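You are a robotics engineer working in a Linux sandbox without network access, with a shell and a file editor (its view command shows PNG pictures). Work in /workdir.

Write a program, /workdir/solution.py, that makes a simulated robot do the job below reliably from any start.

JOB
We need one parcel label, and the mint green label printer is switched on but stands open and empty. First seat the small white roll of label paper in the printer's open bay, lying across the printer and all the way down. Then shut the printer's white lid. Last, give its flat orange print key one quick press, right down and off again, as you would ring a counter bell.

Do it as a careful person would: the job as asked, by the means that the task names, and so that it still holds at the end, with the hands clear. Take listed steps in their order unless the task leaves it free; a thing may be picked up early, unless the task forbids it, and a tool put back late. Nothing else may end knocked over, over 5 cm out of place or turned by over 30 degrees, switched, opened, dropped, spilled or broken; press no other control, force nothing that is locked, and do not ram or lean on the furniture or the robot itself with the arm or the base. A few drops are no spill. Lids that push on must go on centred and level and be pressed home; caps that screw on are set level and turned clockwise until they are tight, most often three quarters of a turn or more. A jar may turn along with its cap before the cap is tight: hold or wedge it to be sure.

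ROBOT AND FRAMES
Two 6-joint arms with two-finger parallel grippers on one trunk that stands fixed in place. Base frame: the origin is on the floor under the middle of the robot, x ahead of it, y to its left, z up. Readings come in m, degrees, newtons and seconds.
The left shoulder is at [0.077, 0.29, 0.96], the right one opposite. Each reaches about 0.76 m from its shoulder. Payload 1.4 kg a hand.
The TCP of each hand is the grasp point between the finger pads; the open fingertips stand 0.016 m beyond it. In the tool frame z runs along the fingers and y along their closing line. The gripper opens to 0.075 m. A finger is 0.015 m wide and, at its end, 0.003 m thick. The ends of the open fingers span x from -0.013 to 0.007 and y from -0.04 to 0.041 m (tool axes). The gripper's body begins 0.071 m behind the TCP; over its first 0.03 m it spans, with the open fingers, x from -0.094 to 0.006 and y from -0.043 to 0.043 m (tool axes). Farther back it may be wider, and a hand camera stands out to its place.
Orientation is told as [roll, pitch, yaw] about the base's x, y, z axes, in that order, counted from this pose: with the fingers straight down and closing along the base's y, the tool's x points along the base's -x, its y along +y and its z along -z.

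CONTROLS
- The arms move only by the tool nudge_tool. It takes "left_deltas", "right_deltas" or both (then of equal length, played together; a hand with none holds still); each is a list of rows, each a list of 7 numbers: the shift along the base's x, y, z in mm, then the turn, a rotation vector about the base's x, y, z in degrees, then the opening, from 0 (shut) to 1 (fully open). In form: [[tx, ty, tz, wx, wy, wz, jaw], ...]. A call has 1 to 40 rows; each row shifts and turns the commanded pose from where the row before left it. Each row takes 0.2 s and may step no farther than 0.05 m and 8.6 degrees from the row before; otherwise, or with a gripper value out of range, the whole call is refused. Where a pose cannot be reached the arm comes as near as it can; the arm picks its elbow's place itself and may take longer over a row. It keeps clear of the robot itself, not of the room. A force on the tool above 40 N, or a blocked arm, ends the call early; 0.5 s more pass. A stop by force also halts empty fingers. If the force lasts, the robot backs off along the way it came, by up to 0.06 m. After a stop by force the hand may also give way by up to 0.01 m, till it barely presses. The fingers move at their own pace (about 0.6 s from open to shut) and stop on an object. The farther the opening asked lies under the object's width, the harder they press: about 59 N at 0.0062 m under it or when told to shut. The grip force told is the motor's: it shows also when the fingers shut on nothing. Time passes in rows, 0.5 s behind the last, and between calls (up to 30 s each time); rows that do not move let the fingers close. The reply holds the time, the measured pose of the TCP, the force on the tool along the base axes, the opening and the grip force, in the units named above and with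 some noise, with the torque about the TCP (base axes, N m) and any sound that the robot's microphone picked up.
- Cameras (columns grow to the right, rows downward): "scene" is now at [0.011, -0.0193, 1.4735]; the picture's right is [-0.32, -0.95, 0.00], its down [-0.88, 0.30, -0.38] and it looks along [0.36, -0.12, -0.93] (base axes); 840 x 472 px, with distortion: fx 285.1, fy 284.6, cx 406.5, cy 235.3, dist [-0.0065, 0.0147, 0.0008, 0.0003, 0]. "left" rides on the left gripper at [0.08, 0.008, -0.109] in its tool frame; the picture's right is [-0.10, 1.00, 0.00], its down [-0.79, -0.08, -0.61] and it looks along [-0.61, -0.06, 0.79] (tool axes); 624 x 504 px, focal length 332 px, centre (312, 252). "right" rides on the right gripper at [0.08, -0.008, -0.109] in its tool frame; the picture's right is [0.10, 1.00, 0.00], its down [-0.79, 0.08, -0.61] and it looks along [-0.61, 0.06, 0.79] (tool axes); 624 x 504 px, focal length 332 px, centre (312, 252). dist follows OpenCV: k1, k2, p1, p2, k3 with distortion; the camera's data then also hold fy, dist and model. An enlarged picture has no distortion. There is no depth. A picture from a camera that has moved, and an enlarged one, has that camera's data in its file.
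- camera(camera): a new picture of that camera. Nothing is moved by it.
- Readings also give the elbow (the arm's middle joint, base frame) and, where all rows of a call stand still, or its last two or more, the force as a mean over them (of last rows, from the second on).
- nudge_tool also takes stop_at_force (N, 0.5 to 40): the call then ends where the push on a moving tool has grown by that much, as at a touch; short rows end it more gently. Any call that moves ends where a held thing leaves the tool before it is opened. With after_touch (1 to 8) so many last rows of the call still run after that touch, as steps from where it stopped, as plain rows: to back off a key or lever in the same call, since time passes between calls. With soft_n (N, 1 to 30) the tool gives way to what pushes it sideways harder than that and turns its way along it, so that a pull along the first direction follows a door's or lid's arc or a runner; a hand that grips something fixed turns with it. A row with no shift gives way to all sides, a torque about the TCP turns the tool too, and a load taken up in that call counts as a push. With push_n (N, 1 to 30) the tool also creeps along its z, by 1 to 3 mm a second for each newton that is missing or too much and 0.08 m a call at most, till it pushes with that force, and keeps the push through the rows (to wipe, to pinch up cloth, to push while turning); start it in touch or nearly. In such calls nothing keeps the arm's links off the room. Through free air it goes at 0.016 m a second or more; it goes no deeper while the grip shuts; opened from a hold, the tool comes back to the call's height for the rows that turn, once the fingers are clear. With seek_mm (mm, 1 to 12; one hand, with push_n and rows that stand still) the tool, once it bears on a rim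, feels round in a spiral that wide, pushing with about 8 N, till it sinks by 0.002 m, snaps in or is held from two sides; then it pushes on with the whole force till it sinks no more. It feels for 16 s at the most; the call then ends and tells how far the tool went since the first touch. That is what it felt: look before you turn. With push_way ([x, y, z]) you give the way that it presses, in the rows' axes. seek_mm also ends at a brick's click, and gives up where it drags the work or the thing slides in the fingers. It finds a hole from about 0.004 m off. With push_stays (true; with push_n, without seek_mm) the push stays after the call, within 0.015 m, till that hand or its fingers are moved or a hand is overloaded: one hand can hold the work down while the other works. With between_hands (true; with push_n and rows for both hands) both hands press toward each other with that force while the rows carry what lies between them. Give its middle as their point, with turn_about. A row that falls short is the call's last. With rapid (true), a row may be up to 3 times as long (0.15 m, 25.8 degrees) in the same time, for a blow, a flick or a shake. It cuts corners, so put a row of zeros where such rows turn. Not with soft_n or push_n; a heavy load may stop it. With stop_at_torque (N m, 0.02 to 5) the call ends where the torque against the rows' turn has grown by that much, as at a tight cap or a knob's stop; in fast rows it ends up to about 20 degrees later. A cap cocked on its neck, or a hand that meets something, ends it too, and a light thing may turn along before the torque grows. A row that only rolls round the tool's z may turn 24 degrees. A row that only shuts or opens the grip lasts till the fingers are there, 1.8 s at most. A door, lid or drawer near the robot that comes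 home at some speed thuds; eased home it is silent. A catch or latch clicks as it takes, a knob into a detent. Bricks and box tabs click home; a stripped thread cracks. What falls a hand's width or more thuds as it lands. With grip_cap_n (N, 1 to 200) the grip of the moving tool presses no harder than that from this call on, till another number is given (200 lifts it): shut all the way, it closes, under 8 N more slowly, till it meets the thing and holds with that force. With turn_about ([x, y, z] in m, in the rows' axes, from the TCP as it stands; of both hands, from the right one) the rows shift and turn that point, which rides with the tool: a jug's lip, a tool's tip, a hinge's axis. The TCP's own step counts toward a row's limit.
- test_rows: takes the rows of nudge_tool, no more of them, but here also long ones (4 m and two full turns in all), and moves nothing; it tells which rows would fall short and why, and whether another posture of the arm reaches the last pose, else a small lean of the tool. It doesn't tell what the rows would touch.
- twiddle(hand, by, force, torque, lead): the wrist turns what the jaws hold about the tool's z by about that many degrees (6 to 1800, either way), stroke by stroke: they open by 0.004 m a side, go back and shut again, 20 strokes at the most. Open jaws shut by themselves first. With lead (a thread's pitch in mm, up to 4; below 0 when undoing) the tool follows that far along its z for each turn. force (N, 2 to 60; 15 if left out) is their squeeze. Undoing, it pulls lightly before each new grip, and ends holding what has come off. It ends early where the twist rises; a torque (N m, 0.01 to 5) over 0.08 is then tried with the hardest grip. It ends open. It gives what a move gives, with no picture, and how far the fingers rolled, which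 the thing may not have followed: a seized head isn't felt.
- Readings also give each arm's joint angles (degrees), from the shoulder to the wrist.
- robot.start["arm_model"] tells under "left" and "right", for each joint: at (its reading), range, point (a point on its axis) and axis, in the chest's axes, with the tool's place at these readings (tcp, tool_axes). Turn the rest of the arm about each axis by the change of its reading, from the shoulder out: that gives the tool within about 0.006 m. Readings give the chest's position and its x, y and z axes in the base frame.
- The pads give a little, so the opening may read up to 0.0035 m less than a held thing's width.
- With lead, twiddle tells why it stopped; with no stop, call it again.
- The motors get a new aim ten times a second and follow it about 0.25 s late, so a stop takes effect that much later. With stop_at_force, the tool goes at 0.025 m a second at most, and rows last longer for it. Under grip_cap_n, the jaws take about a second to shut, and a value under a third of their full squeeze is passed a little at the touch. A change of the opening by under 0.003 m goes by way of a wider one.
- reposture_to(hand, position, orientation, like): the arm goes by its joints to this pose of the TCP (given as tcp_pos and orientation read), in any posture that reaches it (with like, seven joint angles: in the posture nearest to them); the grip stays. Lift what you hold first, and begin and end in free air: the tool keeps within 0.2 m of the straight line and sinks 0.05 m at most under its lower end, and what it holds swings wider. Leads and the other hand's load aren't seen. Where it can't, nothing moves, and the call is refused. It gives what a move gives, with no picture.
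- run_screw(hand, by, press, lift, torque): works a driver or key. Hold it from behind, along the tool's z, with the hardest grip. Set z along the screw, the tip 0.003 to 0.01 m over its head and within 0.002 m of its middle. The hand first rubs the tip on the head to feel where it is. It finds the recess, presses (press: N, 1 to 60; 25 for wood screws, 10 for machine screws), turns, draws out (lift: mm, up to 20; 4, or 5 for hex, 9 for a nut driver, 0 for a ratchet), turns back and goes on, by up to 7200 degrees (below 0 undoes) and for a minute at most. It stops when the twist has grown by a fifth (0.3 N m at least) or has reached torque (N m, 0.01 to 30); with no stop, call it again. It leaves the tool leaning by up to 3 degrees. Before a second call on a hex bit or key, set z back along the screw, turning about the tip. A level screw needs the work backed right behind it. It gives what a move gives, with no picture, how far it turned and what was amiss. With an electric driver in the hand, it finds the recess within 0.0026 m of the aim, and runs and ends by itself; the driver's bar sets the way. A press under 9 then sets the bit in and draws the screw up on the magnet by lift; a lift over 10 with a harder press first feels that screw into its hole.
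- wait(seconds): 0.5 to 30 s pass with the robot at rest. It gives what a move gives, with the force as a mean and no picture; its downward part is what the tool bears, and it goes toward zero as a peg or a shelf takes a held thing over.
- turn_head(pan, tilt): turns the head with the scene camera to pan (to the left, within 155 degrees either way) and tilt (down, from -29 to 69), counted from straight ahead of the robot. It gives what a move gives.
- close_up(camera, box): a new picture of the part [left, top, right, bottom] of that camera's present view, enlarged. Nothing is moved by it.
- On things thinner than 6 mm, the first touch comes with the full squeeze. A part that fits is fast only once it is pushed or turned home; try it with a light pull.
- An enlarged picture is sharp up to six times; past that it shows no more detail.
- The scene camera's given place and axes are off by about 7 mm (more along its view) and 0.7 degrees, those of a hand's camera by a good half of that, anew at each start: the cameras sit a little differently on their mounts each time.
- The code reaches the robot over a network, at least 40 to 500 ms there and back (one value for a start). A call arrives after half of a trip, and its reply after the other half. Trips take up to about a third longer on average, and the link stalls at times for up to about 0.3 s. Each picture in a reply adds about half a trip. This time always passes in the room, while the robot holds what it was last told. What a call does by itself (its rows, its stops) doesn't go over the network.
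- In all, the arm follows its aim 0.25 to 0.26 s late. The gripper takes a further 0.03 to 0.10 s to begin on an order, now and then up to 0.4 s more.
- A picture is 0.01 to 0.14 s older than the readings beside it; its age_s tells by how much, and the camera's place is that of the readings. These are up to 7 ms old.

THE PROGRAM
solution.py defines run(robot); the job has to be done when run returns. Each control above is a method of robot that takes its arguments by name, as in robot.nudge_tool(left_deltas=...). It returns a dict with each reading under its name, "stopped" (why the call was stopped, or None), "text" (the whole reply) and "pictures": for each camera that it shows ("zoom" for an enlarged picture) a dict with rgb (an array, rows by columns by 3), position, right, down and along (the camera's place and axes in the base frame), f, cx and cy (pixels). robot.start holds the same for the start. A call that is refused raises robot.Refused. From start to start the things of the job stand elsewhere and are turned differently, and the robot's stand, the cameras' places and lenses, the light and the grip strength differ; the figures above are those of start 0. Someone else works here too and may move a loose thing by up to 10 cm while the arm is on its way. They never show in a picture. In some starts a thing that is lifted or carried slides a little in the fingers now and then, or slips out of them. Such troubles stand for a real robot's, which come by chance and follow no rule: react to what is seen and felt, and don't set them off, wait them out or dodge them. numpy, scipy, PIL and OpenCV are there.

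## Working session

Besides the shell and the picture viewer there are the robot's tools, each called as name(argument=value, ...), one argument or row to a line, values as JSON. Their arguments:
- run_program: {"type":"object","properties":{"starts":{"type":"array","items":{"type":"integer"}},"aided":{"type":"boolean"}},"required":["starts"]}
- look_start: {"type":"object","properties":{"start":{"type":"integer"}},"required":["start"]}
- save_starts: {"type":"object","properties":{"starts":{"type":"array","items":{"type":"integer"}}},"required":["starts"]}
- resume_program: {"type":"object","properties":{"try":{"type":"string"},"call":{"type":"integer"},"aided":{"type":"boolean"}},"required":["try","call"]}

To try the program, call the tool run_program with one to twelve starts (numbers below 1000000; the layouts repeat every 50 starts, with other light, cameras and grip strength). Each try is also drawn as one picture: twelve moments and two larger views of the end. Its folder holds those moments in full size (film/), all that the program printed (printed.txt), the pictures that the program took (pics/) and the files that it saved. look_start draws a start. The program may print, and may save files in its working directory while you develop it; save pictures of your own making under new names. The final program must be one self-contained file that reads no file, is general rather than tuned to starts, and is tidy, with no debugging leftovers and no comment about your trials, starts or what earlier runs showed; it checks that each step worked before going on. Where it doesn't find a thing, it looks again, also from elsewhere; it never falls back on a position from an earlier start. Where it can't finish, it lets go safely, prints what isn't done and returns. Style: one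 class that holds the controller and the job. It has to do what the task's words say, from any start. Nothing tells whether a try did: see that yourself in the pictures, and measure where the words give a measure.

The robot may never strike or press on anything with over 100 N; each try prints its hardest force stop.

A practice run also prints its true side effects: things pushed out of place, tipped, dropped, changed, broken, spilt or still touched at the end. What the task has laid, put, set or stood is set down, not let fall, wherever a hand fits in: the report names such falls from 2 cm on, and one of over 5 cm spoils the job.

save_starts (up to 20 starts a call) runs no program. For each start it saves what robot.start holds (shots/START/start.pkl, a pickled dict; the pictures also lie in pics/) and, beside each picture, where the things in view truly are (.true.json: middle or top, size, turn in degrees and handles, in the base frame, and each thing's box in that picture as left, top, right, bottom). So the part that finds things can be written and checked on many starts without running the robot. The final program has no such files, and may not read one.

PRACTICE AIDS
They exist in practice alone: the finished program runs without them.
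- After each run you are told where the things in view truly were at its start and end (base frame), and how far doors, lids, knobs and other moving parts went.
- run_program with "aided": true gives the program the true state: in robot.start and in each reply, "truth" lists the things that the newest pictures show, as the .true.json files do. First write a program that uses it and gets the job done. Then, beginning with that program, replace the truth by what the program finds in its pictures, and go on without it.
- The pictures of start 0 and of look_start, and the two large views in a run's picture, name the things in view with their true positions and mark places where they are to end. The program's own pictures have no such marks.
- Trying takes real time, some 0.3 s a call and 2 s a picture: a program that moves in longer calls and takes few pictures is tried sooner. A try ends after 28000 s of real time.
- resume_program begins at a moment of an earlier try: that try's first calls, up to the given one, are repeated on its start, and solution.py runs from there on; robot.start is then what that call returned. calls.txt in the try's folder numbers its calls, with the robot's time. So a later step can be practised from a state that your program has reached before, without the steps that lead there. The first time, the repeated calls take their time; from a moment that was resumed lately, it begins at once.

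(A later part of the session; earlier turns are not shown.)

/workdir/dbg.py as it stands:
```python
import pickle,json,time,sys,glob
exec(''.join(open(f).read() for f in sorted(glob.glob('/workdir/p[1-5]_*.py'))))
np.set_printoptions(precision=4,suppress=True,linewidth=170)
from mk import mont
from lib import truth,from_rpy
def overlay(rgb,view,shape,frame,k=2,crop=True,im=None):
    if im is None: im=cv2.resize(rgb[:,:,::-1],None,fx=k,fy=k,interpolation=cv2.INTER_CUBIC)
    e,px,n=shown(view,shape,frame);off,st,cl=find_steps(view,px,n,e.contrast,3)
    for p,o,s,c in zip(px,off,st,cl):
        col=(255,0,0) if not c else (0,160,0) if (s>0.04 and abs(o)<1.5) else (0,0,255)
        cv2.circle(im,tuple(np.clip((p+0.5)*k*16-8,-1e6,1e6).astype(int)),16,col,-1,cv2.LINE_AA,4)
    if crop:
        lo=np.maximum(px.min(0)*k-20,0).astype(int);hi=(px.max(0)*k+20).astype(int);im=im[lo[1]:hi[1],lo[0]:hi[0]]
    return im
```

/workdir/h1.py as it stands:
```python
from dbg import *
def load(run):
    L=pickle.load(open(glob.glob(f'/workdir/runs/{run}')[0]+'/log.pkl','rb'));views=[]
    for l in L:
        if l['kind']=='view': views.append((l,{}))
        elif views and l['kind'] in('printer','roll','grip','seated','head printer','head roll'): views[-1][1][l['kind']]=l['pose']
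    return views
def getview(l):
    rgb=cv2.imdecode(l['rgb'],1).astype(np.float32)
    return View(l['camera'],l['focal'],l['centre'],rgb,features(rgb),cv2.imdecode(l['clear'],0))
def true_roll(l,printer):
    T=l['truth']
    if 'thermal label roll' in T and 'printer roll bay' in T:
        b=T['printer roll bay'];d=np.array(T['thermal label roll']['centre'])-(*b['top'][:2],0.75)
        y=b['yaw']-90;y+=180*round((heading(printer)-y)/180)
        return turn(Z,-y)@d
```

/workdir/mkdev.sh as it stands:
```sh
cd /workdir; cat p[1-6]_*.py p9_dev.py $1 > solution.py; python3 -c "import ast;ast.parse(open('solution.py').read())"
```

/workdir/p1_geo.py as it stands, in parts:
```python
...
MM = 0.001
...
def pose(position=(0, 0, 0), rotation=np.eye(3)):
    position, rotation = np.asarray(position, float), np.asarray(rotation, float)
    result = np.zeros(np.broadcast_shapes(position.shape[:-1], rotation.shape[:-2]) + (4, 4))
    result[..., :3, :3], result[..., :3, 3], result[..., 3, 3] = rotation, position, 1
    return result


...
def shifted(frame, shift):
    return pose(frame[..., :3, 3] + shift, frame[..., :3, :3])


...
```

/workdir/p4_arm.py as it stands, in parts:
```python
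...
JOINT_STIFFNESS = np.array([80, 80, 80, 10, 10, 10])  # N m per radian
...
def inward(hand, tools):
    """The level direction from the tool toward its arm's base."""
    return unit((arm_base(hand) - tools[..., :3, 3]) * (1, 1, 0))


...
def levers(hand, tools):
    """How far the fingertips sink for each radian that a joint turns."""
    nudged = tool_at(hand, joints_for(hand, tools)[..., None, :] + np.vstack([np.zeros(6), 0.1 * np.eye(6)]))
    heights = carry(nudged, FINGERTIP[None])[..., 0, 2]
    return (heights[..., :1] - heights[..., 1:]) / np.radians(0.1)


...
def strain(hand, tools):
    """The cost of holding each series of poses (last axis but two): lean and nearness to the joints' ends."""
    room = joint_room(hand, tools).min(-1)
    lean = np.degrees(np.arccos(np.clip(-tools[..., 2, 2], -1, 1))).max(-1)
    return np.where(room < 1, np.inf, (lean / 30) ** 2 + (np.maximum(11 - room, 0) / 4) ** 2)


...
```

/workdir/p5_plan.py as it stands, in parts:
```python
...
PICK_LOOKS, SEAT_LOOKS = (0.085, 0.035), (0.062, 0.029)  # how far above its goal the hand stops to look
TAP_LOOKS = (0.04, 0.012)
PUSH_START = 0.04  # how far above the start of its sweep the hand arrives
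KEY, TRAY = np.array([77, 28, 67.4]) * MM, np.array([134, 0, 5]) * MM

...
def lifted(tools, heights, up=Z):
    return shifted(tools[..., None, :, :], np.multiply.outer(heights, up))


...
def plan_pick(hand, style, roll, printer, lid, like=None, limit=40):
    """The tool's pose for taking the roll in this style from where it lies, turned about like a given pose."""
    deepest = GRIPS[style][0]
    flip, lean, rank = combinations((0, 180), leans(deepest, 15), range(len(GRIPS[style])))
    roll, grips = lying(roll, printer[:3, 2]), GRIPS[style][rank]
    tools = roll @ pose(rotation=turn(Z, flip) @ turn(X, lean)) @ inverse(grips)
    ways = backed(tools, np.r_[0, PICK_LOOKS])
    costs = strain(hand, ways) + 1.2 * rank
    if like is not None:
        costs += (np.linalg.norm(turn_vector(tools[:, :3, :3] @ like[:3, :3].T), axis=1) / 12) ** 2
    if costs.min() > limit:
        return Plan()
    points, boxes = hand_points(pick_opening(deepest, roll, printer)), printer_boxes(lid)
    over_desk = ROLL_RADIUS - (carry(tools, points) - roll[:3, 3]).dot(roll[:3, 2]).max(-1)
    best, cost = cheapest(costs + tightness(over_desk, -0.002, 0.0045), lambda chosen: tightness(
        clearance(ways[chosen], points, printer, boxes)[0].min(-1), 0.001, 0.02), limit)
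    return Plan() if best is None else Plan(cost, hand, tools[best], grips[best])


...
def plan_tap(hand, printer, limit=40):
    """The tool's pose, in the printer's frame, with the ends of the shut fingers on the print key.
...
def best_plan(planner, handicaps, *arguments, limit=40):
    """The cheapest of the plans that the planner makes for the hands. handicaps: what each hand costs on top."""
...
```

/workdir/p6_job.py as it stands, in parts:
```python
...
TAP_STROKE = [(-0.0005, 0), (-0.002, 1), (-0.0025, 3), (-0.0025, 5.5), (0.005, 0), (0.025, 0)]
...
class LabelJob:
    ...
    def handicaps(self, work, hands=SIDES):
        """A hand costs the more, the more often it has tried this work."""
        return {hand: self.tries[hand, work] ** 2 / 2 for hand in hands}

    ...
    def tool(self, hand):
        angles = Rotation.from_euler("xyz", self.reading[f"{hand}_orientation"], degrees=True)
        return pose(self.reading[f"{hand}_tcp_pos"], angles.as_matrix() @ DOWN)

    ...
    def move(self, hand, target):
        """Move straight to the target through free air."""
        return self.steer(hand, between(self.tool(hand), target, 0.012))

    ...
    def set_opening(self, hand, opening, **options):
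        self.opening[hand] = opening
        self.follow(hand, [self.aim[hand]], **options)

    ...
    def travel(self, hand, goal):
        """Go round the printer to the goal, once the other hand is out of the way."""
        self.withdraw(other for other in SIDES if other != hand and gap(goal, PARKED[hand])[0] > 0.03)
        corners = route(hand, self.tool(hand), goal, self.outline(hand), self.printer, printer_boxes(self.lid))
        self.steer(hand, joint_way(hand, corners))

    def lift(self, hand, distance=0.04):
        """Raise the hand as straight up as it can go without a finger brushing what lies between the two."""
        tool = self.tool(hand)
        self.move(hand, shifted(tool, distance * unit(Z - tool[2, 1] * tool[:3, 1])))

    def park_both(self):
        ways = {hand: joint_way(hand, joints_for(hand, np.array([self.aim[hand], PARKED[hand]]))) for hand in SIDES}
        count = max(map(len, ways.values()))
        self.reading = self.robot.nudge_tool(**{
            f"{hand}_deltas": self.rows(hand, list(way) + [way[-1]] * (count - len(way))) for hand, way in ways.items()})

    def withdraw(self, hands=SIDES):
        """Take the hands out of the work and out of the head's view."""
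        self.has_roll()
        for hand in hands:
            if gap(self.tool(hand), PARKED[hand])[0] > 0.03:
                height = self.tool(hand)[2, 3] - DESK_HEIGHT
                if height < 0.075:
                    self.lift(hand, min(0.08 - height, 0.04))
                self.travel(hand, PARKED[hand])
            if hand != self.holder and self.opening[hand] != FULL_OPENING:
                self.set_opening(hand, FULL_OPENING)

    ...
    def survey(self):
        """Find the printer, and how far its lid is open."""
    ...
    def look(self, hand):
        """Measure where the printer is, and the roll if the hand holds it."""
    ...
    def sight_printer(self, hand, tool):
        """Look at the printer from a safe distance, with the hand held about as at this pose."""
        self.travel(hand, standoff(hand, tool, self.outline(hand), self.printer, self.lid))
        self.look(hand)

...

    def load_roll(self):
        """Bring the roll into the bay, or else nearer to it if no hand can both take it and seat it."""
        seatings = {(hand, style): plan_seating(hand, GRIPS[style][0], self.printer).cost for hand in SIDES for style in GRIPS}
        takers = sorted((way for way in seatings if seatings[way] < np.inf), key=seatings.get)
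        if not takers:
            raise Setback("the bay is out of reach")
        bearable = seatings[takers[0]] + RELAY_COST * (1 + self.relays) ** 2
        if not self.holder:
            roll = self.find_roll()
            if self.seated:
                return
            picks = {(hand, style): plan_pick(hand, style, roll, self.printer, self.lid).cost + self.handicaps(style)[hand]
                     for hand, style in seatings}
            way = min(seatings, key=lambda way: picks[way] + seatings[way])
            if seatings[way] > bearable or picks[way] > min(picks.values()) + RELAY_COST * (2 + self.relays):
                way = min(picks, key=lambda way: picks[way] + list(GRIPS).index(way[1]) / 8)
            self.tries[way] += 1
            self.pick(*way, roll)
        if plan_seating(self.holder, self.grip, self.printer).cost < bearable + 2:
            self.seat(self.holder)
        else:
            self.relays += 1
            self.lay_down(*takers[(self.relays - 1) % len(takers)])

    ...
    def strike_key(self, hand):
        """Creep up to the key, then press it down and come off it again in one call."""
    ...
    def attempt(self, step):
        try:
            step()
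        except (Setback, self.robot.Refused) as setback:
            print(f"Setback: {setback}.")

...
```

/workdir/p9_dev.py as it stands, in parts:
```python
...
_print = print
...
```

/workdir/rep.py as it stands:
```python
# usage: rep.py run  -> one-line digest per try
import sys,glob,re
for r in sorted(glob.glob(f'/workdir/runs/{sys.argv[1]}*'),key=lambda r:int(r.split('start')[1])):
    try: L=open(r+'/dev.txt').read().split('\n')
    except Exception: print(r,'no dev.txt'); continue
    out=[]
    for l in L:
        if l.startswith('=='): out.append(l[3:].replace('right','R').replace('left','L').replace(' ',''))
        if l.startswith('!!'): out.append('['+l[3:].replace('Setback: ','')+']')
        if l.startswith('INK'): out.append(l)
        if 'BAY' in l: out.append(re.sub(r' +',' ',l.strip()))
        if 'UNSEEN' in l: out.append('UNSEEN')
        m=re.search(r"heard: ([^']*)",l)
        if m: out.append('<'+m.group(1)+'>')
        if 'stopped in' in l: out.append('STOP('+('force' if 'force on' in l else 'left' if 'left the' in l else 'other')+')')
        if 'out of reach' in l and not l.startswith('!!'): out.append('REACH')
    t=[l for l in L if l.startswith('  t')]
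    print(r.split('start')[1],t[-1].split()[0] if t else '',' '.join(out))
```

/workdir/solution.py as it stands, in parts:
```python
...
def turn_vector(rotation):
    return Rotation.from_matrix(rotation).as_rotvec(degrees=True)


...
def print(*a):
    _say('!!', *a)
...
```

```bash
cd /workdir && cat > i4.py <<'E'
from h1 import *
L=[l for l in pickle.load(open('runs/032_start79/log.pkl','rb')) if l['kind']=='move']
l=[l for l in L if abs(l['reading']['time_s']-101.9)<0.05][0]
a=l['start'];rows=[]
for p in l['poses']:
    rows.append([*((p[:3,3]-a[:3,3])*1e3).round(3).tolist(),*turn_vector(p[:3,:3]@a[:3,:3].T).round(3).tolist(),0]);a=p
print(np.array(rows))
n=int(sys.argv[1])
rows=rows[:5]+[[0]*7]*n+rows[5:]
open('solution.py','w').write(f'''
def run(robot):
    r=robot.nudge_tool(right_deltas={rows}); print(r["text"][-200:])
    r=robot.nudge_tool(right_deltas=[[0,0,15,0,0,0,0]]*2)
    r=robot.wait(seconds=4); print(r["text"][-200:])
    robot.camera(camera="right")
''')
E
python3 i4.py 12
```

```text
[[ -0.     -0.     -4.229  -0.      0.     -0.      0.   ]
 [  0.      0.     -4.729   0.     -0.      0.      0.   ]
 [ -3.617  -1.562  -8.053  -0.379   1.177   0.106   0.   ]
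 [ -7.493  -3.337 -13.339  -0.755   2.36    0.18    0.   ]
 [ -9.813  -4.532 -15.53   -0.94    2.96    0.163   0.   ]
 [ 20.922   9.431  42.422   2.071  -6.498  -0.449   0.   ]
 [  0.      0.     20.      0.      0.     -0.      0.   ]]
```

resume_program(
  try="032_start79",
  call=51,
)

```text
start 79: the program ran to its end; ended at 110 s after 4 calls; force stops 0; side effects: none; picture: runs/033_start79/film.png
truly, at the start (base frame, m): thermal label roll middle [0.619, -0.164, 0.766], turned 180.0 degrees; printer roll bay top [0.459, 0.027, 0.762], turned 59.0 degrees; printer roll lid middle [0.413, 0.055, 0.846], turned to 105.0 degrees (shut 0.0, open 105.0); print key middle [0.539, 0.012, 0.813], slid to -0.0 (shut 0.0, open 0.002); printer power switch middle [0.506, -0.015, 0.813], slid to 0.012 (shut 0.0, open 0.012); label printer middle [0.509, -0.003, 0.779], turned 59.0 degrees
truly, at the end (base frame, m): printer roll bay top [0.459, 0.027, 0.762], turned 59.0 degrees; printer roll lid middle [0.457, 0.028, 0.802], turned to -0.0 degrees (shut 0.0, open 105.0); print key middle [0.539, 0.012, 0.814], slid to -0.0 (shut 0.0, open 0.002); printer power switch middle [0.505, -0.015, 0.813], slid to 0.012 (shut 0.0, open 0.012); label printer middle [0.509, -0.003, 0.779], turned 59.0 degrees; index card middle [0.74, 0.34, 0.751], turned -87.0 degrees; cardboard offcut middle [0.93, -0.06, 0.752], turned -60.0 degrees; block eraser middle [0.97, 0.01, 0.759], turned -70.0 degrees
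truly, parts that move: printer roll lid turns from 0 (shut) to 105 (open) degrees: 105 at the start, -0 to 105 on the way, -0 at the end; print key slides from 0 (shut) to 2 (open) mm: -0 at the start, -0 to -0 on the way, -0 at the end; printer power switch slides from 0 (shut) to 12 (open) mm: 12 at the start, 12 to 12 on the way, 12 at the end
joints allow a turn about the tool's z of: [220.0, -20.0]
chest position: [0.0001, -0.0, 0.96]
chest axes: [[1.0, 0.0, 0.0], [0.0, 1.0, 0.0], [0.0, 0.0, 1.0]]
head pan, tilt: [-0.1, 55.0]
heard: click
 0.0, 59.6, 47.7, 108.8, -96.1]
right_elbow: [0.2278, -0.1423, 1.1179]
chest position: [0.0001, -0.0, 0.96]
chest axes: [[1.0, 0.0, 0.0], [0.0, 1.0, 0.0], [0.0, 0.0, 1.0]]
head pan, tilt: [-0.1, 55.0]
```

```bash
cd /workdir && ls runs/033_start79/pics runs/032_start79/pics | tail -30; python3 - <<'E'
import cv2,glob,numpy as np
a=cv2.imread(sorted(glob.glob('runs/033_start79/pics/*right.png'))[-1]);b=cv2.imread(sorted(glob.glob('runs/032_start79/pics/*right.png'))[-1])
cv2.imwrite('v/cmp.png',np.hstack([b,a]))
E
```

```text
021_right.json
021_right.png
023_right.json
023_right.png
025_right.json
025_right.png
030_right.json
030_right.png
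035_scene.json
035_scene.png
036_zoom.json
036_zoom.png
039_right.json
039_right.png
051_scene.json
051_scene.png
052_zoom.json
052_zoom.png
055_right.json
055_right.png
059_right.json
059_right.png
062_right.json
062_right.png
068_right.json
068_right.png

runs/033_start79/pics:
070_right.json
070_right.png
```

View /workdir/v/cmp.png

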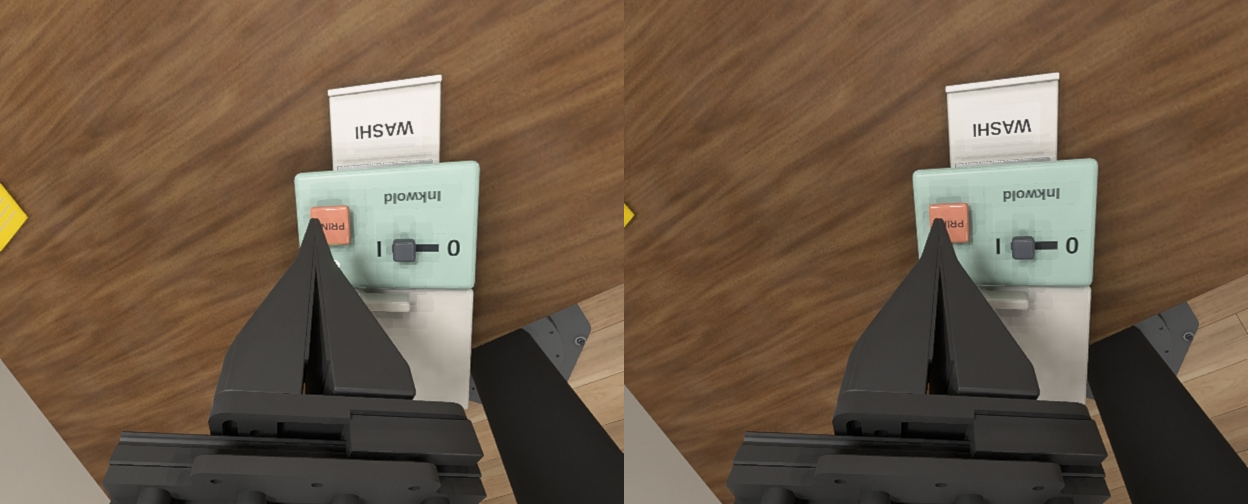

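```bash
cd /workdir && python3 - <<'E'
s=open('p5_plan.py').read()
old='''    costs = strain(hand, ways) + 1.2 * rank
'''
new='''    costs = strain(hand, np.concatenate([ways, lifted(tools, [LIFT])], 1)) + 1.2 * rank
'''
assert old in s
s=s.replace(old,new)
s=s.replace('''TAP_LOOKS = (0.04, 0.012)
''','''TAP_LOOKS = (0.04, 0.012)
LIFT = 0.04  # how far the hand rises straight up from its work
''')
open('p5_plan.py','w').write(s)
s=open('p6_job.py').read()
s=s.replace("def lift(self, hand, distance=0.04):","def lift(self, hand, distance=LIFT):").replace("min(0.08 - height, 0.04)","min(0.08 - height, LIFT)")
old=s[s.index("            picks = {(hand, style)"):s.index("            way = min(seatings, key=lambda way: picks")]
new='''            picks = {way: self.cost_of_pick(*way, roll) for way in seatings}
'''
s=s.replace(old,new)
s=s.replace('''    def load_roll(self):''','''    def cost_of_pick(self, hand, style, roll):
        """What a pick costs if things prove a little farther off than they seem."""
        farther = -0.012 * inward(hand, roll)
        plan = plan_pick(hand, style, shifted(roll, farther), shifted(self.printer, farther), self.lid)
        return plan.cost + self.handicaps(style)[hand]

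    def load_roll(self):''')
open('p6_job.py','w').write(s)
E
cat > x1.py <<'E'

_full = list(TAP_STROKE)
_tap = LabelJob.tap_key
def _tk(self):
    out = []
    for k in (1, 2, 3, 4):
        TAP_STROKE[:] = _full[:k] + _full[4:]
        c = self.clicks
        self.see_label = lambda hand: True
        self.tries.clear()
        _tap(self)
        out.append(self.clicks - c)
    _print('clicks with 1..4 rows', out)
LabelJob.tap_key = _tk
E
sh mkdev.sh x1.py
```

```text
(no output)
```

run_program(
  starts=[50,52,54,57,60,68,71,84],
  aided=true,
)

```text
start 50: the program ran to its end; ended at 210 s after 126 calls; force stops 0; side effects: none; picture: runs/034_start50/film.png
truly, at the start (base frame, m): thermal label roll middle [0.458, -0.218, 0.766], turned 41.0 degrees; printer roll bay top [0.546, 0.029, 0.762], turned 129.0 degrees; printer roll lid middle [0.505, -0.004, 0.846], turned to 105.0 degrees (shut 0.0, open 105.0); print key middle [0.589, 0.099, 0.813], slid to -0.0 (shut 0.0, open 0.002); printer power switch middle [0.602, 0.058, 0.813], slid to 0.012 (shut 0.0, open 0.012); label printer middle [0.592, 0.065, 0.779], turned 129.0 degrees
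truly, at the end (base frame, m): printer roll bay top [0.546, 0.029, 0.762], turned 129.0 degrees; printer roll lid middle [0.545, 0.028, 0.802], turned to -0.0 degrees (shut 0.0, open 105.0); print key middle [0.589, 0.099, 0.814], slid to -0.0 (shut 0.0, open 0.002)
truly, parts that move: printer roll lid turns from 0 (shut) to 105 (open) degrees: 105 at the start, -0 to 105 on the way, -0 at the end; print key slides from 0 (shut) to 2 (open) mm: -0 at the start, -0 to -0 on the way, -0 at the end; printer power switch slides from 0 (shut) to 12 (open) mm: 12 at the start, 12 to 12 on the way, 12 at the end
clicks with 1..4 rows [0, 0, 1, 1]

start 52: the program ran to its end; ended at 252 s after 136 calls; force stops 0; side effects: none; picture: runs/034_start52/film.png
truly, at the start (base frame, m): thermal label roll middle [0.566, -0.119, 0.766], turned 143.0 degrees; printer roll bay top [0.53, 0.044, 0.762], turned 107.0 degrees; printer roll lid middle [0.48, 0.028, 0.846], turned to 105.0 degrees (shut 0.0, open 105.0); print key middle [0.596, 0.093, 0.813], slid to -0.0 (shut 0.0, open 0.002); printer power switch middle [0.593, 0.05, 0.813], slid to 0.012 (shut 0.0, open 0.012); label printer middle [0.586, 0.061, 0.779], turned 107.0 degrees
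truly, at the end (base frame, m): printer roll bay top [0.531, 0.043, 0.762], turned 107.0 degrees; printer roll lid middle [0.529, 0.043, 0.802], turned to -0.0 degrees (shut 0.0, open 105.0); print key middle [0.596, 0.093, 0.814], slid to -0.0 (shut 0.0, open 0.002)
truly, parts that move: printer roll lid turns from 0 (shut) to 105 (open) degrees: 105 at the start, -0 to 105 on the way, -0 at the end; print key slides from 0 (shut) to 2 (open) mm: -0 at the start, -0 to -0 on the way, -0 at the end; printer power switch slides from 0 (shut) to 12 (open) mm: 12 at the start, 12 to 12 on the way, 12 at the end
clicks with 1..4 rows [0, 1, 1, 1]

start 54: the program ran to its end; ended at 142 s after 94 calls; force stops 0; side effects: none; picture: runs/034_start54/film.png
truly, at the start (base frame, m): thermal label roll middle [0.408, -0.094, 0.766], turned 9.0 degrees; printer roll bay top [0.443, 0.153, 0.762], turned 73.0 degrees; printer roll lid middle [0.393, 0.169, 0.846], turned to 105.0 degrees (shut 0.0, open 105.0); print key middle [0.525, 0.158, 0.813], slid to -0.0 (shut 0.0, open 0.002); printer power switch middle [0.499, 0.124, 0.813], slid to 0.012 (shut 0.0, open 0.012); label printer middle [0.499, 0.136, 0.779], turned 73.0 degrees
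truly, at the end (base frame, m): printer roll bay top [0.443, 0.153, 0.762], turned 73.0 degrees; printer roll lid middle [0.442, 0.154, 0.802], turned to -0.0 degrees (shut 0.0, open 105.0); print key middle [0.525, 0.158, 0.814], slid to -0.0 (shut 0.0, open 0.002); printer power switch middle [0.499, 0.124, 0.813], slid to 0.012 (shut 0.0, open 0.012); label printer middle [0.499, 0.136, 0.779], turned 73.0 degrees
truly, parts that move: printer roll lid turns from 0 (shut) to 105 (open) degrees: 105 at the start, -0 to 105 on the way, -0 at the end; print key slides from 0 (shut) to 2 (open) mm: -0 at the start, -0 to -0 on the way, -0 at the end; printer power switch slides from 0 (shut) to 12 (open) mm: 12 at the start, 12 to 12 on the way, 12 at the end
clicks with 1..4 rows [0, 0, 1, 1]

start 57: the program ran to its end; ended at 149 s after 91 calls; force stops 0; side effects: none; picture: runs/034_start57/film.png
truly, at the start (base frame, m): thermal label roll middle [0.482, -0.315, 0.766], turned -159.0 degrees; printer roll bay top [0.499, 0.018, 0.762], turned 34.0 degrees; printer roll lid middle [0.47, 0.063, 0.846], turned to 105.0 degrees (shut 0.0, open 105.0); print key middle [0.565, -0.03, 0.813], slid to -0.0 (shut 0.0, open 0.002); printer power switch middle [0.524, -0.04, 0.813], slid to 0.012 (shut 0.0, open 0.012); label printer middle [0.532, -0.03, 0.779], turned 34.0 degrees
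truly, at the end (base frame, m): thermal label roll middle [0.498, 0.019, 0.778], turned -145.0 degrees; printer roll bay top [0.499, 0.018, 0.762], turned 34.0 degrees; printer roll lid middle [0.499, 0.019, 0.802], turned to -0.0 degrees (shut 0.0, open 105.0); print key middle [0.565, -0.03, 0.814], slid to -0.0 (shut 0.0, open 0.002)
truly, parts that move: printer roll lid turns from 0 (shut) to 105 (open) degrees: 105 at the start, -0 to 105 on the way, -0 at the end; print key slides from 0 (shut) to 2 (open) mm: -0 at the start, -0 to -0 on the way, -0 at the end; printer power switch slides from 0 (shut) to 12 (open) mm: 12 at the start, 12 to 12 on the way, 12 at the end
clicks with 1..4 rows [0, 1, 1, 1]

start 60: the program ran to its end; ended at 153 s after 91 calls; force stops 0; side effects: none; picture: runs/034_start60/film.png
truly, at the start (base frame, m): thermal label roll middle [0.454, -0.162, 0.766], turned 30.0 degrees; printer roll bay top [0.397, -0.005, 0.762], turned 65.0 degrees; printer roll lid middle [0.349, 0.017, 0.846], turned to 105.0 degrees (shut 0.0, open 105.0); print key middle [0.479, -0.013, 0.813], slid to -0.0 (shut 0.0, open 0.002); printer power switch middle [0.448, -0.043, 0.813], slid to 0.012 (shut 0.0, open 0.012); label printer middle [0.45, -0.03, 0.779], turned 65.0 degrees
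truly, at the end (base frame, m): thermal label roll middle [0.396, -0.007, 0.778], turned 64.0 degrees; printer roll bay top [0.397, -0.005, 0.762], turned 65.0 degrees; printer roll lid middle [0.396, -0.005, 0.802], turned to -0.0 degrees (shut 0.0, open 105.0); print key middle [0.479, -0.013, 0.814], slid to -0.0 (shut 0.0, open 0.002)
truly, parts that move: printer roll lid turns from 0 (shut) to 105 (open) degrees: 105 at the start, -0 to 105 on the way, -0 at the end; print key slides from 0 (shut) to 2 (open) mm: -0 at the start, -0 to -0 on the way, -0 at the end; printer power switch slides from 0 (shut) to 12 (open) mm: 12 at the start, 12 to 12 on the way, 12 at the end
clicks with 1..4 rows [0, 0, 1, 1]

start 68: the program ran to its end; ended at 190 s after 114 calls; force stops 0; side effects: none; picture: runs/034_start68/film.png
truly, at the start (base frame, m): thermal label roll middle [0.509, -0.171, 0.766], turned 83.0 degrees; printer roll bay top [0.478, 0.083, 0.762], turned -35.0 degrees; printer roll lid middle [0.509, 0.127, 0.846], turned to 105.0 degrees (shut 0.0, open 105.0); print key middle [0.457, 0.004, 0.813], slid to -0.0 (shut 0.0, open 0.002); printer power switch middle [0.433, 0.039, 0.813], slid to 0.012 (shut 0.0, open 0.012); label printer middle [0.445, 0.035, 0.779], turned -35.0 degrees
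truly, at the end (base frame, m): thermal label roll middle [0.479, 0.082, 0.778], turned 145.0 degrees; printer roll bay top [0.478, 0.083, 0.762], turned -35.0 degrees; printer roll lid middle [0.479, 0.084, 0.802], turned to -0.0 degrees (shut 0.0, open 105.0); print key middle [0.457, 0.004, 0.814], slid to -0.0 (shut 0.0, open 0.002)
truly, parts that move: printer roll lid turns from 0 (shut) to 105 (open) degrees: 105 at the start, -0 to 105 on the way, -0 at the end; print key slides from 0 (shut) to 2 (open) mm: -0 at the start, -0 to -0 on the way, -0 at the end; printer power switch slides from 0 (shut) to 12 (open) mm: 12 at the start, 12 to 12 on the way, 12 at the end
clicks with 1..4 rows [0, 1, 1, 1]

start 71: the program ran to its end; ended at 139 s after 97 calls; force stops 0; side effects: none; picture: runs/034_start71/film.png
truly, at the start (base frame, m): thermal label roll middle [0.33, -0.219, 0.766], turned 28.0 degrees; printer roll bay top [0.468, -0.02, 0.762], turned 73.0 degrees; printer roll lid middle [0.418, -0.004, 0.846], turned to 105.0 degrees (shut 0.0, open 105.0); print key middle [0.55, -0.016, 0.813], slid to -0.0 (shut 0.0, open 0.002); printer power switch middle [0.524, -0.049, 0.813], slid to 0.012 (shut 0.0, open 0.012); label printer middle [0.524, -0.037, 0.779], turned 73.0 degrees
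truly, at the end (base frame, m): thermal label roll middle [0.469, -0.02, 0.778], turned 73.0 degrees; printer roll bay top [0.468, -0.02, 0.762], turned 73.0 degrees; printer roll lid middle [0.467, -0.019, 0.802], turned to -0.0 degrees (shut 0.0, open 105.0); print key middle [0.55, -0.016, 0.814], slid to -0.0 (shut 0.0, open 0.002)
truly, parts that move: printer roll lid turns from 0 (shut) to 105 (open) degrees: 105 at the start, -0 to 105 on the way, -0 at the end; print key slides from 0 (shut) to 2 (open) mm: -0 at the start, -0 to -0 on the way, -0 at the end; printer power switch slides from 0 (shut) to 12 (open) mm: 12 at the start, 12 to 12 on the way, 12 at the end
clicks with 1..4 rows [0, 1, 1, 1]

start 84: the program ran to its end; ended at 177 s after 97 calls; force stops 0; side effects: none; picture: runs/034_start84/film.png
truly, at the start (base frame, m): thermal label roll middle [0.498, -0.183, 0.766], turned -157.0 degrees; printer roll lid middle [0.47, 0.131, 0.846], turned to 105.0 degrees (shut 0.0, open 105.0); print key middle [0.603, 0.129, 0.813], slid to -0.0 (shut 0.0, open 0.002); printer power switch middle [0.579, 0.093, 0.813], slid to 0.012 (shut 0.0, open 0.012); label printer middle [0.579, 0.106, 0.779], turned 77.0 degrees
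truly, at the end (base frame, m): printer roll bay top [0.522, 0.119, 0.762], turned 77.0 degrees; printer roll lid middle [0.521, 0.12, 0.802], turned to -0.0 degrees (shut 0.0, open 105.0); print key middle [0.603, 0.129, 0.814], slid to -0.0 (shut 0.0, open 0.002)
truly, parts that move: printer roll lid turns from 0 (shut) to 105 (open) degrees: 105 at the start, -0 to 105 on the way, -0 at the end; print key slides from 0 (shut) to 2 (open) mm: -0 at the start, -0 to -0 on the way, -0 at the end; printer power switch slides from 0 (shut) to 12 (open) mm: 12 at the start, 12 to 12 on the way, 12 at the end; wax warmer switch slides from 0 (shut) to 12 (open) mm: 0 at the start, 0 to 0 on the way, 0 at the end
clicks with 1..4 rows [0, 1, 1, 1]
```

```bash
cd /workdir; grep -h -o "heard: [^']*" runs/*/dev.txt runs/*/printed.txt 2>/dev/null | cut -c1-60 | sort | uniq -c | sort -rn | head; grep -l "click.*click" runs/*/*.txt; python3 rep.py 034 | cut -c1-400; ls e*.py; for f in e9 e10 e11 e12; do echo "#### $f"; head -c 1500 $f.py; done
```

```text
    383 heard: click
     49 heard: click, click
     24 heard: click, click, click
     13 heard: click, click, click, click
      2 heard: thud
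runs/013_start10/dev.txt
runs/015_start10/dev.txt
runs/016_start10/dev.txt
runs/017_start10/dev.txt
runs/017_start5/dev.txt
runs/017_start8/dev.txt
runs/017_start9/dev.txt
runs/018_start10/dev.txt
runs/018_start5/dev.txt
runs/018_start9/dev.txt
runs/019_start10/dev.txt
runs/020_start10/dev.txt
runs/021_start20/dev.txt
runs/021_start27/dev.txt
runs/034_start54/dev.txt
50 t209.8 pickR10 [the roll is not where it was.] pickR5 lay_downL25 pickL25 seatL BAY [ 0.2 0.5 27.4] [-0.1 -0.6] True true [ 0.6 0.8 28. ] shut_lid <click> tap_key tap_key tap_key <click> tap_key <click>
52 t251.8 pickRends lay_downL30 pickL30 seatL <thud> STOP(left) [the arm was stopped on its way.] pickL30 seatL BAY [ 1.7 -2.9 27.7] [-0.1 -0. ] True true [ 1.3 -2.5 28. ] shut_lid <click> tap_key tap_key <click> tap_key <click> tap_key <click>
54 t141.6 pickL15 seatL BAY [-1.1 -0.8 28.8] [0.5 0.5] True true [ 0. 0. 28.] shut_lid <click> tap_key tap_key tap_key <click, click> tap_key <click>
57 t148.8 pickR20 seatR BAY [-1.1 -0.8 27.8] [-1. 0.2] True true [-1.4 -0.3 28. ] shut_lid <click> tap_key tap_key <click> tap_key <click> tap_key <click>
60 t153.1 pickR10 seatR BAY [-0.7 -1.5 28. ] [0.6 1. ] True true [-0.1 -2.2 28. ] shut_lid <click> tap_key tap_key tap_key <click> tap_key <click>
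68 t190.1 pickR10 lay_downL10 pickL10 seatL BAY [ 0.4 0.8 28.1] [0.1 1. ] True true [ 0.2 1.4 28. ] shut_lid <click> tap_key tap_key <click> tap_key <click> tap_key <click>
71 t139.1 pickR10 seatR BAY [ 0.2 0.3 28.1] [0.2 0.6] True true [ 1. 0.3 28. ] shut_lid <click> tap_key tap_key <click> tap_key <click> tap_key <click>
84 t177.3 pickLends seatL UNSEEN UNSEEN BAY [-0.7 0.4 27.9] [ 0.2 -0.5] True shut_lid <click> tap_key tap_key <click> tap_key <click> tap_key <click>
e1.py
e10.py
e11.py
e12.py
e2.py
e3.py
e4.py
e5.py
e6.py
e7.py
e8.py
e9.py
ex_common.py
#### e9

def _run(self):
    self.park_both(); self.survey()
    plan = best_plan(plan_tap, [(hand, self.printer) for hand in SIDES]); hand = plan.hand
    self.sight_printer(hand, self.printer @ shifted(plan.pose, TAP_LOOKS[0] * Z))
    self.set_opening(hand, 0)
    def low(): return carry(inverse(self.printer) @ self.tool(hand), hand_points(0))[:, 2].min() - KEY[2] - 0.0009
    def aims(base, rows):
        rows = np.array(rows, float)
        return tool_at(hand, joints_for(hand, shifted(base, -np.outer(rows[:, 0] * MM, Z))) + np.outer(rows[:, 1], lead))
    lever = levers(hand, self.printer @ plan.pose); lead = np.degrees(lever / JOINT_STIFFNESS)
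    _say('XX lean', round(np.degrees(np.arccos(-plan.pose[2, 2]))), hand, 'lever', lever * 100)
    def up(h): return self.printer @ shifted(plan.pose, h * Z)
    self.move(hand, up(0.03)); self.look(hand)
    def n(): return self.reading['text'].count('click')
    def hover(look):
        self.move(hand, up(0.025)); self.move(hand, up(0.012))
        if look: self.look(hand)
        for k in range(5):
            if low() < 0.004: break
            self.follow(hand, [shifted(self.aim[hand], -min(low() - 0.0025, 0.005) * Z)])
            if n(): out.append('EARLY')
        return shifted(self.aim[hand], -max(low(), 0) * Z)
    A = [(0.5, 0), (2, 1), (2.5, 2.5), (2.5, 6)]
    for name, rows in (('A', A + [(-20, 0)]), ('A2', A + [(2, 1), (-20, 0)]), ('Q', [(1, 0), (2.5, 2), (2.5, 6), (-20, 0)]), ('A3', [(0.5, 0), (2, 1), (2.5, 3), (2.5, 5)#### e10

def _run(self):
    self.lid = 0
    self.survey()
    plan = best_plan(plan_tap, [(hand, self.printer) for hand in SIDES]); hand = plan.hand
    self.sight_printer(hand, self.printer @ shifted(plan.pose, TAP_LOOKS[0] * Z))
    self.set_opening(hand, 0)
    def off(): return (carry(inverse(self.printer) @ self.tool(hand), FINGERTIP[None]) - carry(plan.pose, FINGERTIP[None]))[0]
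    def low(): return carry(inverse(self.printer) @ self.tool(hand), hand_points(0))[:, 2].min() - KEY[2] - 0.0009
    def push(forces): self.follow(hand, tool_at(hand, joints_for(hand, self.aim[hand]) + np.outer(forces, lead)))
    lead, sink = pressing(hand, self.printer @ plan.pose)
    def line(h): return tool_at(hand, joints_for(hand, self.printer @ plan.pose) - lead * h / sink)
    self.move(hand, self.printer @ shifted(plan.pose, 0.03 * Z)); self.look(hand)
    def hover():
        self.move(hand, line(0.025)); self.move(hand, line(0.012)); self.look(hand)
        for k in range(5):
            if low() < 0.0035: break
            push([min(low() - 0.002, 0.006) / sink])
        return max(low(), 0)
    def tray(n):
        for k in range(n):
            v = self.hand_view(hand); _say('XX', list(_truth))
            self.reading = self.robot.wait(seconds=1); _say('XX', self.reading['text'].split('\n')[-2:])
    for prof in ([0.3, 3, 9], [0.3, 3, 9], [0.3, 3, 9] + [9] * 15):
        h = hover()
        try: push(np.r_[h / sink + np.array(prof), -2 - 0.015 / sink])
        except Setback: pass
  #### e11

def _run(self):
    self.park_both(); self.survey(); hand = 'right'
    a, b = np.array([16.6, 60.7, 42.8, 53.2, 71.9, 96.2]), np.array([16.9, 71.5, 25.7, 64.2, 70, 93.2])
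    self.travel(hand, tool_at(hand, a)); self.look(hand); self.set_opening(hand, 0)
    shots = []
    for s, n in ((1, 2), (0, 2), (1, 8), (0, 8)):
        self.follow(hand, tool_at(hand, np.linspace(joints_for(hand, self.aim[hand]), a + s * (b - a), n + 1)[1:]))
        shots.append((s, n, self.reading, None))
        for k in range(7):
            r = self.robot.camera(camera=hand); shots.append((s, n, r, r['pictures'][hand]))
            if k > 3: self.robot.wait(seconds=0.5)
    for s, n, r, p in shots:
        if p is None: _say('XX move', s, n, r['time_s'], np.delete(r['right_joint angles'], 2)); continue
        v = make_view(p); sh = printer_shape(self.lid)
        f = _best_fit(v, sh, [g for dz in (-0.02, 0.02) for g in search(v, sh, shifted(self.printer, dz * Z), 0.15, 0.05, np.arange(-8, 9, 4), 2)], (0.02, 0.02, 0.02, 6, 6, 6), self.tool(hand)[:3, 3])
        _say('XX', r.get('time_s'), p.get('age_s'), r.get('right_joint angles'), np.array(p['position']) * 1e3, round(f.match, 2), f.pose[:3, 3] * 1e3, turn_vector(f.pose[:3, :3] @ self.printer[:3, :3].T))
    _say('XX', r['text'])
    self.withdraw()
LabelJob.run = _run
#### e12

def _run(self):
    self.park_both()
    h='right'
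    np.set_printoptions(precision=2,suppress=True,linewidth=200,floatmode='fixed',sign=' ')
    def q(): return np.delete(self.reading[h+'_joint angles'],2), joints_for(h,self.tool(h))
    for base in ([-20,40,50,55,90,0],):
        qa=np.array(base,float)
        self.follow(h,joint_way(h,[joints_for(h,self.aim[h]),qa]))
        self.reading=self.robot.wait(seconds=1)
        _print('base',*q())
        for j,steps in ((1,[.5,.5,.5,.5,-.5,-.5,-.5,-.5,-.5,-.5,2,-2]),(2,[.4,.4,.4,.4,.4,-.4,-.4,-.4,-.4,-.4,2,-2,4,-4]),(3,[.4,.4,.4,-.4,-.4,-.4,-.4,2,-2])):
            for d in steps:
                p=q()[1];qa[j]+=d
                self.follow(h,[tool_at(h,qa)]);a=q()[1]
                self.reading=self.robot.wait(seconds=1);b=q()[1]
                _print(j,'%4.1f'%d,'dq',a-p,'later',(b-a)[1:4],'lead',qa-b)
LabelJob.run=_run
```

```bash
cd /workdir && tail -c 900 e9.py; echo; for r in runs/017* runs/019* runs/020* runs/021*; do echo "## $r"; grep -h "^XX" $r/dev.txt | cut -c1-170 | head -12; done; grep -B6 -A1 "click, click" runs/034_start54/dev.txt | cut -c1-170
```

```text
ount('click')
    def hover(look):
        self.move(hand, up(0.025)); self.move(hand, up(0.012))
        if look: self.look(hand)
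        for k in range(5):
            if low() < 0.004: break
            self.follow(hand, [shifted(self.aim[hand], -min(low() - 0.0025, 0.005) * Z)])
            if n(): out.append('EARLY')
        return shifted(self.aim[hand], -max(low(), 0) * Z)
    A = [(0.5, 0), (2, 1), (2.5, 2.5), (2.5, 6)]
    for name, rows in (('A', A + [(-20, 0)]), ('A2', A + [(2, 1), (-20, 0)]), ('Q', [(1, 0), (2.5, 2), (2.5, 6), (-20, 0)]), ('A3', [(0.5, 0), (2, 1), (2.5, 3), (2.5, 5), (-5, 0), (-25, 0)])):
        out = []
        for rep in range(6):
            base = hover(rep == 0)
            try: self.follow(hand, aims(base, rows)); out.append(n())
            except Setback: out.append(f'STOP{n()}')
        _say('XX', name, *out)
    self.withdraw()
LabelJob.run = _run

## runs/017_start10
XX lean 0 right hover 75.6
XX 74.2 74.1 71.4 71.3 71.0 68.8 68.4 67.2 67.0 65.8* 65.1 65.1 65.0 64.8 seen 65.4
XX 1 1 | 1 1 | 1 STOP 4 | 1 1 | 1 1 | 1 STOP 2 |
## runs/017_start5
XX lean 32 right hover 79.3
XX 75.9 73.6 72.0 70.8 67.5 67.4 65.9 65.7* 65.3** 65.0* 64.8* 64.3 64.0* 64.4 seen 65.2
XX 3 3 | 4 4 | 4 4 | 3 3 | 4 4 | 4 3 |
## runs/017_start8
XX lean 0 left hover 75.2
XX 73.4 71.5 69.5 67.4 66.7 65.9* 65.3 65.2 65.2 65.1 65.0 65.0 64.9 64.9 seen 65.5
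XX 1 1 | 1 1 | 1 1 | 1 1 | 2 1 | 1 1 |
## runs/017_start9
XX lean 24 right hover 78.0
XX 73.4 73.0 72.2 70.0 68.2 67.5 65.6* 65.5 66.0* 65.8 65.5 65.3 65.1 65.2 seen 65.8
XX 1 1 | 1 1 | 1 1 | 2 1 | 1 1 | 1 2 |
## runs/019_start10
XX ['thermal label roll', 'printer roll bay', 'printer roll lid', 'print key', 'printer power switch', 'label printer', 'cardboard offcut', 'index card', 'block eraser']
XX ['chest axes: [[1.0, 0.0, 0.0], [0.0, 1.0, 0.0], [0.0, 0.0, 1.0]]', 'head pan, tilt: [0.0, 55.0]']
XX ['thermal label roll', 'printer roll bay', 'printer roll lid', 'print key', 'printer power switch', 'label printer', 'cardboard offcut', 'index card', 'block eraser']
XX ['chest axes: [[1.0, 0.0, 0.0], [0.0, 1.0, 0.0], [0.0, 0.0, 1.0]]', 'head pan, tilt: [0.0, 55.0]']
XX ['thermal label roll', 'printer roll bay', 'printer roll lid', 'print key', 'printer power switch', 'label printer', 'cardboard offcut', 'index card', 'block eraser']
XX ['chest axes: [[1.0, 0.0, 0.0], [0.0, 1.0, 0.0], [0.0, 0.0, 1.0]]', 'head pan, tilt: [0.0, 55.0]']
XX ['thermal label roll', 'printer roll bay', 'printer roll lid', 'print key', 'printer power switch', 'label printer', 'cardboard offcut', 'index card', 'block eraser']
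XX ['chest axes: [[1.0, 0.0, 0.0], [0.0, 1.0, 0.0], [0.0, 0.0, 1.0]]', 'head pan, tilt: [0.0, 55.0]']
XX ['thermal label roll', 'printer roll bay', 'printer roll lid', 'print key', 'printer power switch', 'label printer', 'cardboard offcut', 'index card', 'block eraser']
XX ['chest axes: [[1.0, 0.0, 0.0], [0.0, 1.0, 0.0], [0.0, 0.0, 1.0]]', 'head pan, tilt: [0.0, 55.0]']
XX ['thermal label roll', 'printer roll bay', 'printer roll lid', 'print key', 'printer power switch', 'label printer', 'cardboard offcut', 'index card', 'block eraser']
XX ['chest axes: [[1.0, 0.0, 0.0], [0.0, 1.0, 0.0], [0.0, 0.0, 1.0]]', 'head pan, tilt: [0.0, 55.0]']
## runs/020_start10
XX lean 0 right lead [0.  0.3 0.2 0.  0.3 0. ] mm/N 4.0
XX A 1+0 1+0 2+0 2+0 3+0 1+0
XX S 1+0 2+0 STOP4 3+0 1+0 2+0
XX S2 1+0 1+0 3+0 1+0 1+0 2+0
XX F 2+0 2+0 1+0 1+0 2+0 3+0
## runs/020_start5
XX lean 32 right lead [ 0.   0.4  0.3  0.9 -0.2  0.1] mm/N 9.1
XX A 1+0 1+0 1+0 1+0 1+0 1+0
XX S 1+0 1+0 1+0 1+0 1+0 1+0
XX S2 1+0 1+0 1+0 1+0 1+0 1+0
XX F 1+0 1+1 1+0 1+0 1+1 1+0
## runs/020_start9
XX lean 24 right lead [ 0.   0.4  0.3  0.6 -0.2  0.1] mm/N 7.1
XX A 1+0 1+0 1+0 1+0 1+0 1+0
XX S 1+0 1+0 1+0 1+0 1+0 1+0
XX S2 1+0 1+0 1+0 1+0 1+0 1+0
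XX F 1+1 1+0 1+0 1+1 1+0 1+0
## runs/021_start10
XX lean 28 right lever [ 0.  48.  30.4  8.5  9.9 -1.5]
XX A 1 1 1 1 1 1
XX A2 1 1 1 1 1 1
XX Q 1 1 1 1 1 1
XX A3 1 1 1 1 1 1
## runs/021_start20
XX lean 28 right lever [ 0.  51.2 31.4  8.3 10.  -1.5]
XX A 1 1 1 1 1 1
XX A2 1 1 1 1 1 1
XX Q 1 1 1 2 1 2
XX A3 1 1 1 1 1 1
## runs/021_start27
XX lean 24 left lever [ 0.  36.8 30.4 11.7 -5.8  1.9]
XX A 2 1 1 2 2 1
XX A2 1 1 1 1 1 1
XX Q 1 1 2 1 1 2
XX A3 1 1 1 1 1 1
## runs/021_start9
XX lean 28 right lever [ 0.  57.6 32.5  7.4  9.9 -1.3]
view 23 left 0.98 printer [446.6 145.8 751.3] y-17.7 [ 2.3 -0.2] tip [ 79.9  32.6 111.7]
  t120.4 l n2 d [ -2   1 -24] Fz 1.5 op 0.0 e 96   miss [-0.1  0.5 -1. ]
  t121.2 l n1 d [  0  -1 -12] Fz 1.4 op 0.0 e 97   miss [-0.3  0.8 -1.2]
view 24 left 0.98 printer [445.6 146.8 751.1] y-17.6 [ 2.2 -0.1] tip [79.3 32.7 80.5]
  t122.3 l n1 d [ 0  0 -4] Fz 1.4 op 0.0 e 97  
  t123.0 l n1 d [ 0  0 -2] Fz 1.9 op 0.0 e 98  
  t124.8 l n6 d [ 0  0 19] Fz -3.6 op 0.0 e 97  ['heard: click, click']
  t126.0 l n3 d [ 2  0 30] Fz -2.1 op 0.0 e 95   miss [-0.3 -0.8 -0.1]
```

```bash
cd /workdir && cat > x2.py <<'E'

VARIANTS = {
 'V0': [(-.5,0),(-2,1),(-2.5,3),(-2.5,5.5),(5,0),(25,0)],
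 'V1': [(-1,0),(-2.5,2),(-2.5,5),(5,0),(25,0)],
 'V2': [(-1,0),(-2.5,4.5),(5,0),(25,0)],
 'V3': [(-1,0),(-2.5,4.5),(2,0),(10,0),(25,0)],
 'V4': [(-1,0),(-2.5,4.5),(-2.5,4.5),(5,0),(25,0)],
 'V5': [(-1,0),(-2.5,4),(0,-1.5),(10,-1.5),(25,0)],
}
def _run(self):
    self.park_both(); self.survey(); self.seated = True
    for _ in range(3):
        if self.lid > 4: self.attempt(self.shut_lid); self.withdraw(); self.survey()
    def above(height): return self.printer @ shifted(plan.pose, height * Z)
    plan = best_plan(plan_tap, self.handicaps("key"), self.printer); hand = plan.hand
    self.sight_printer(hand, above(TAP_LOOKS[0]))
    plan = plan_tap(hand, self.printer)
    self.set_opening(hand, 0); self.travel(hand, above(TAP_LOOKS[0])); self.look(hand)
    res = {k: '' for k in VARIANTS}; extra = {k: 0 for k in VARIANTS}
    for rep in range(6):
        for i, (name, rows) in enumerate(VARIANTS.items()):
            self.move(hand, above(0.024)); self.move(hand, above(0.012))
            if i == 0: self.look(hand)
            TAP_STROKE[:] = [(h * MM, f) for h, f in rows]
            c = self.clicks
            try:
                self.strike_key(hand); n = self.reading['text'].count('click')
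                res[name] += str(n) if self.clicks - c == min(n, 1) else 'E'
            except Setback: res[name] += 'S'
            c = self.clicks; self.move(hand, above(0.04))
            if self.clicks > c: res[name] += '+'
    lv = levers(hand, self.tool(hand))
    _print(hand, 'lean', round(np.degrees(np.arccos(-plan.pose[2, 2]))), 'mm/N', round((lv ** 2 / JOINT_STIFFNESS).sum() * 1e3, 1), *[f'{k} {v}' for k, v in res.items()])
    self.withdraw()
LabelJob.run = _run
E
sh mkdev.sh x2.py
```

```text
(no output)
```

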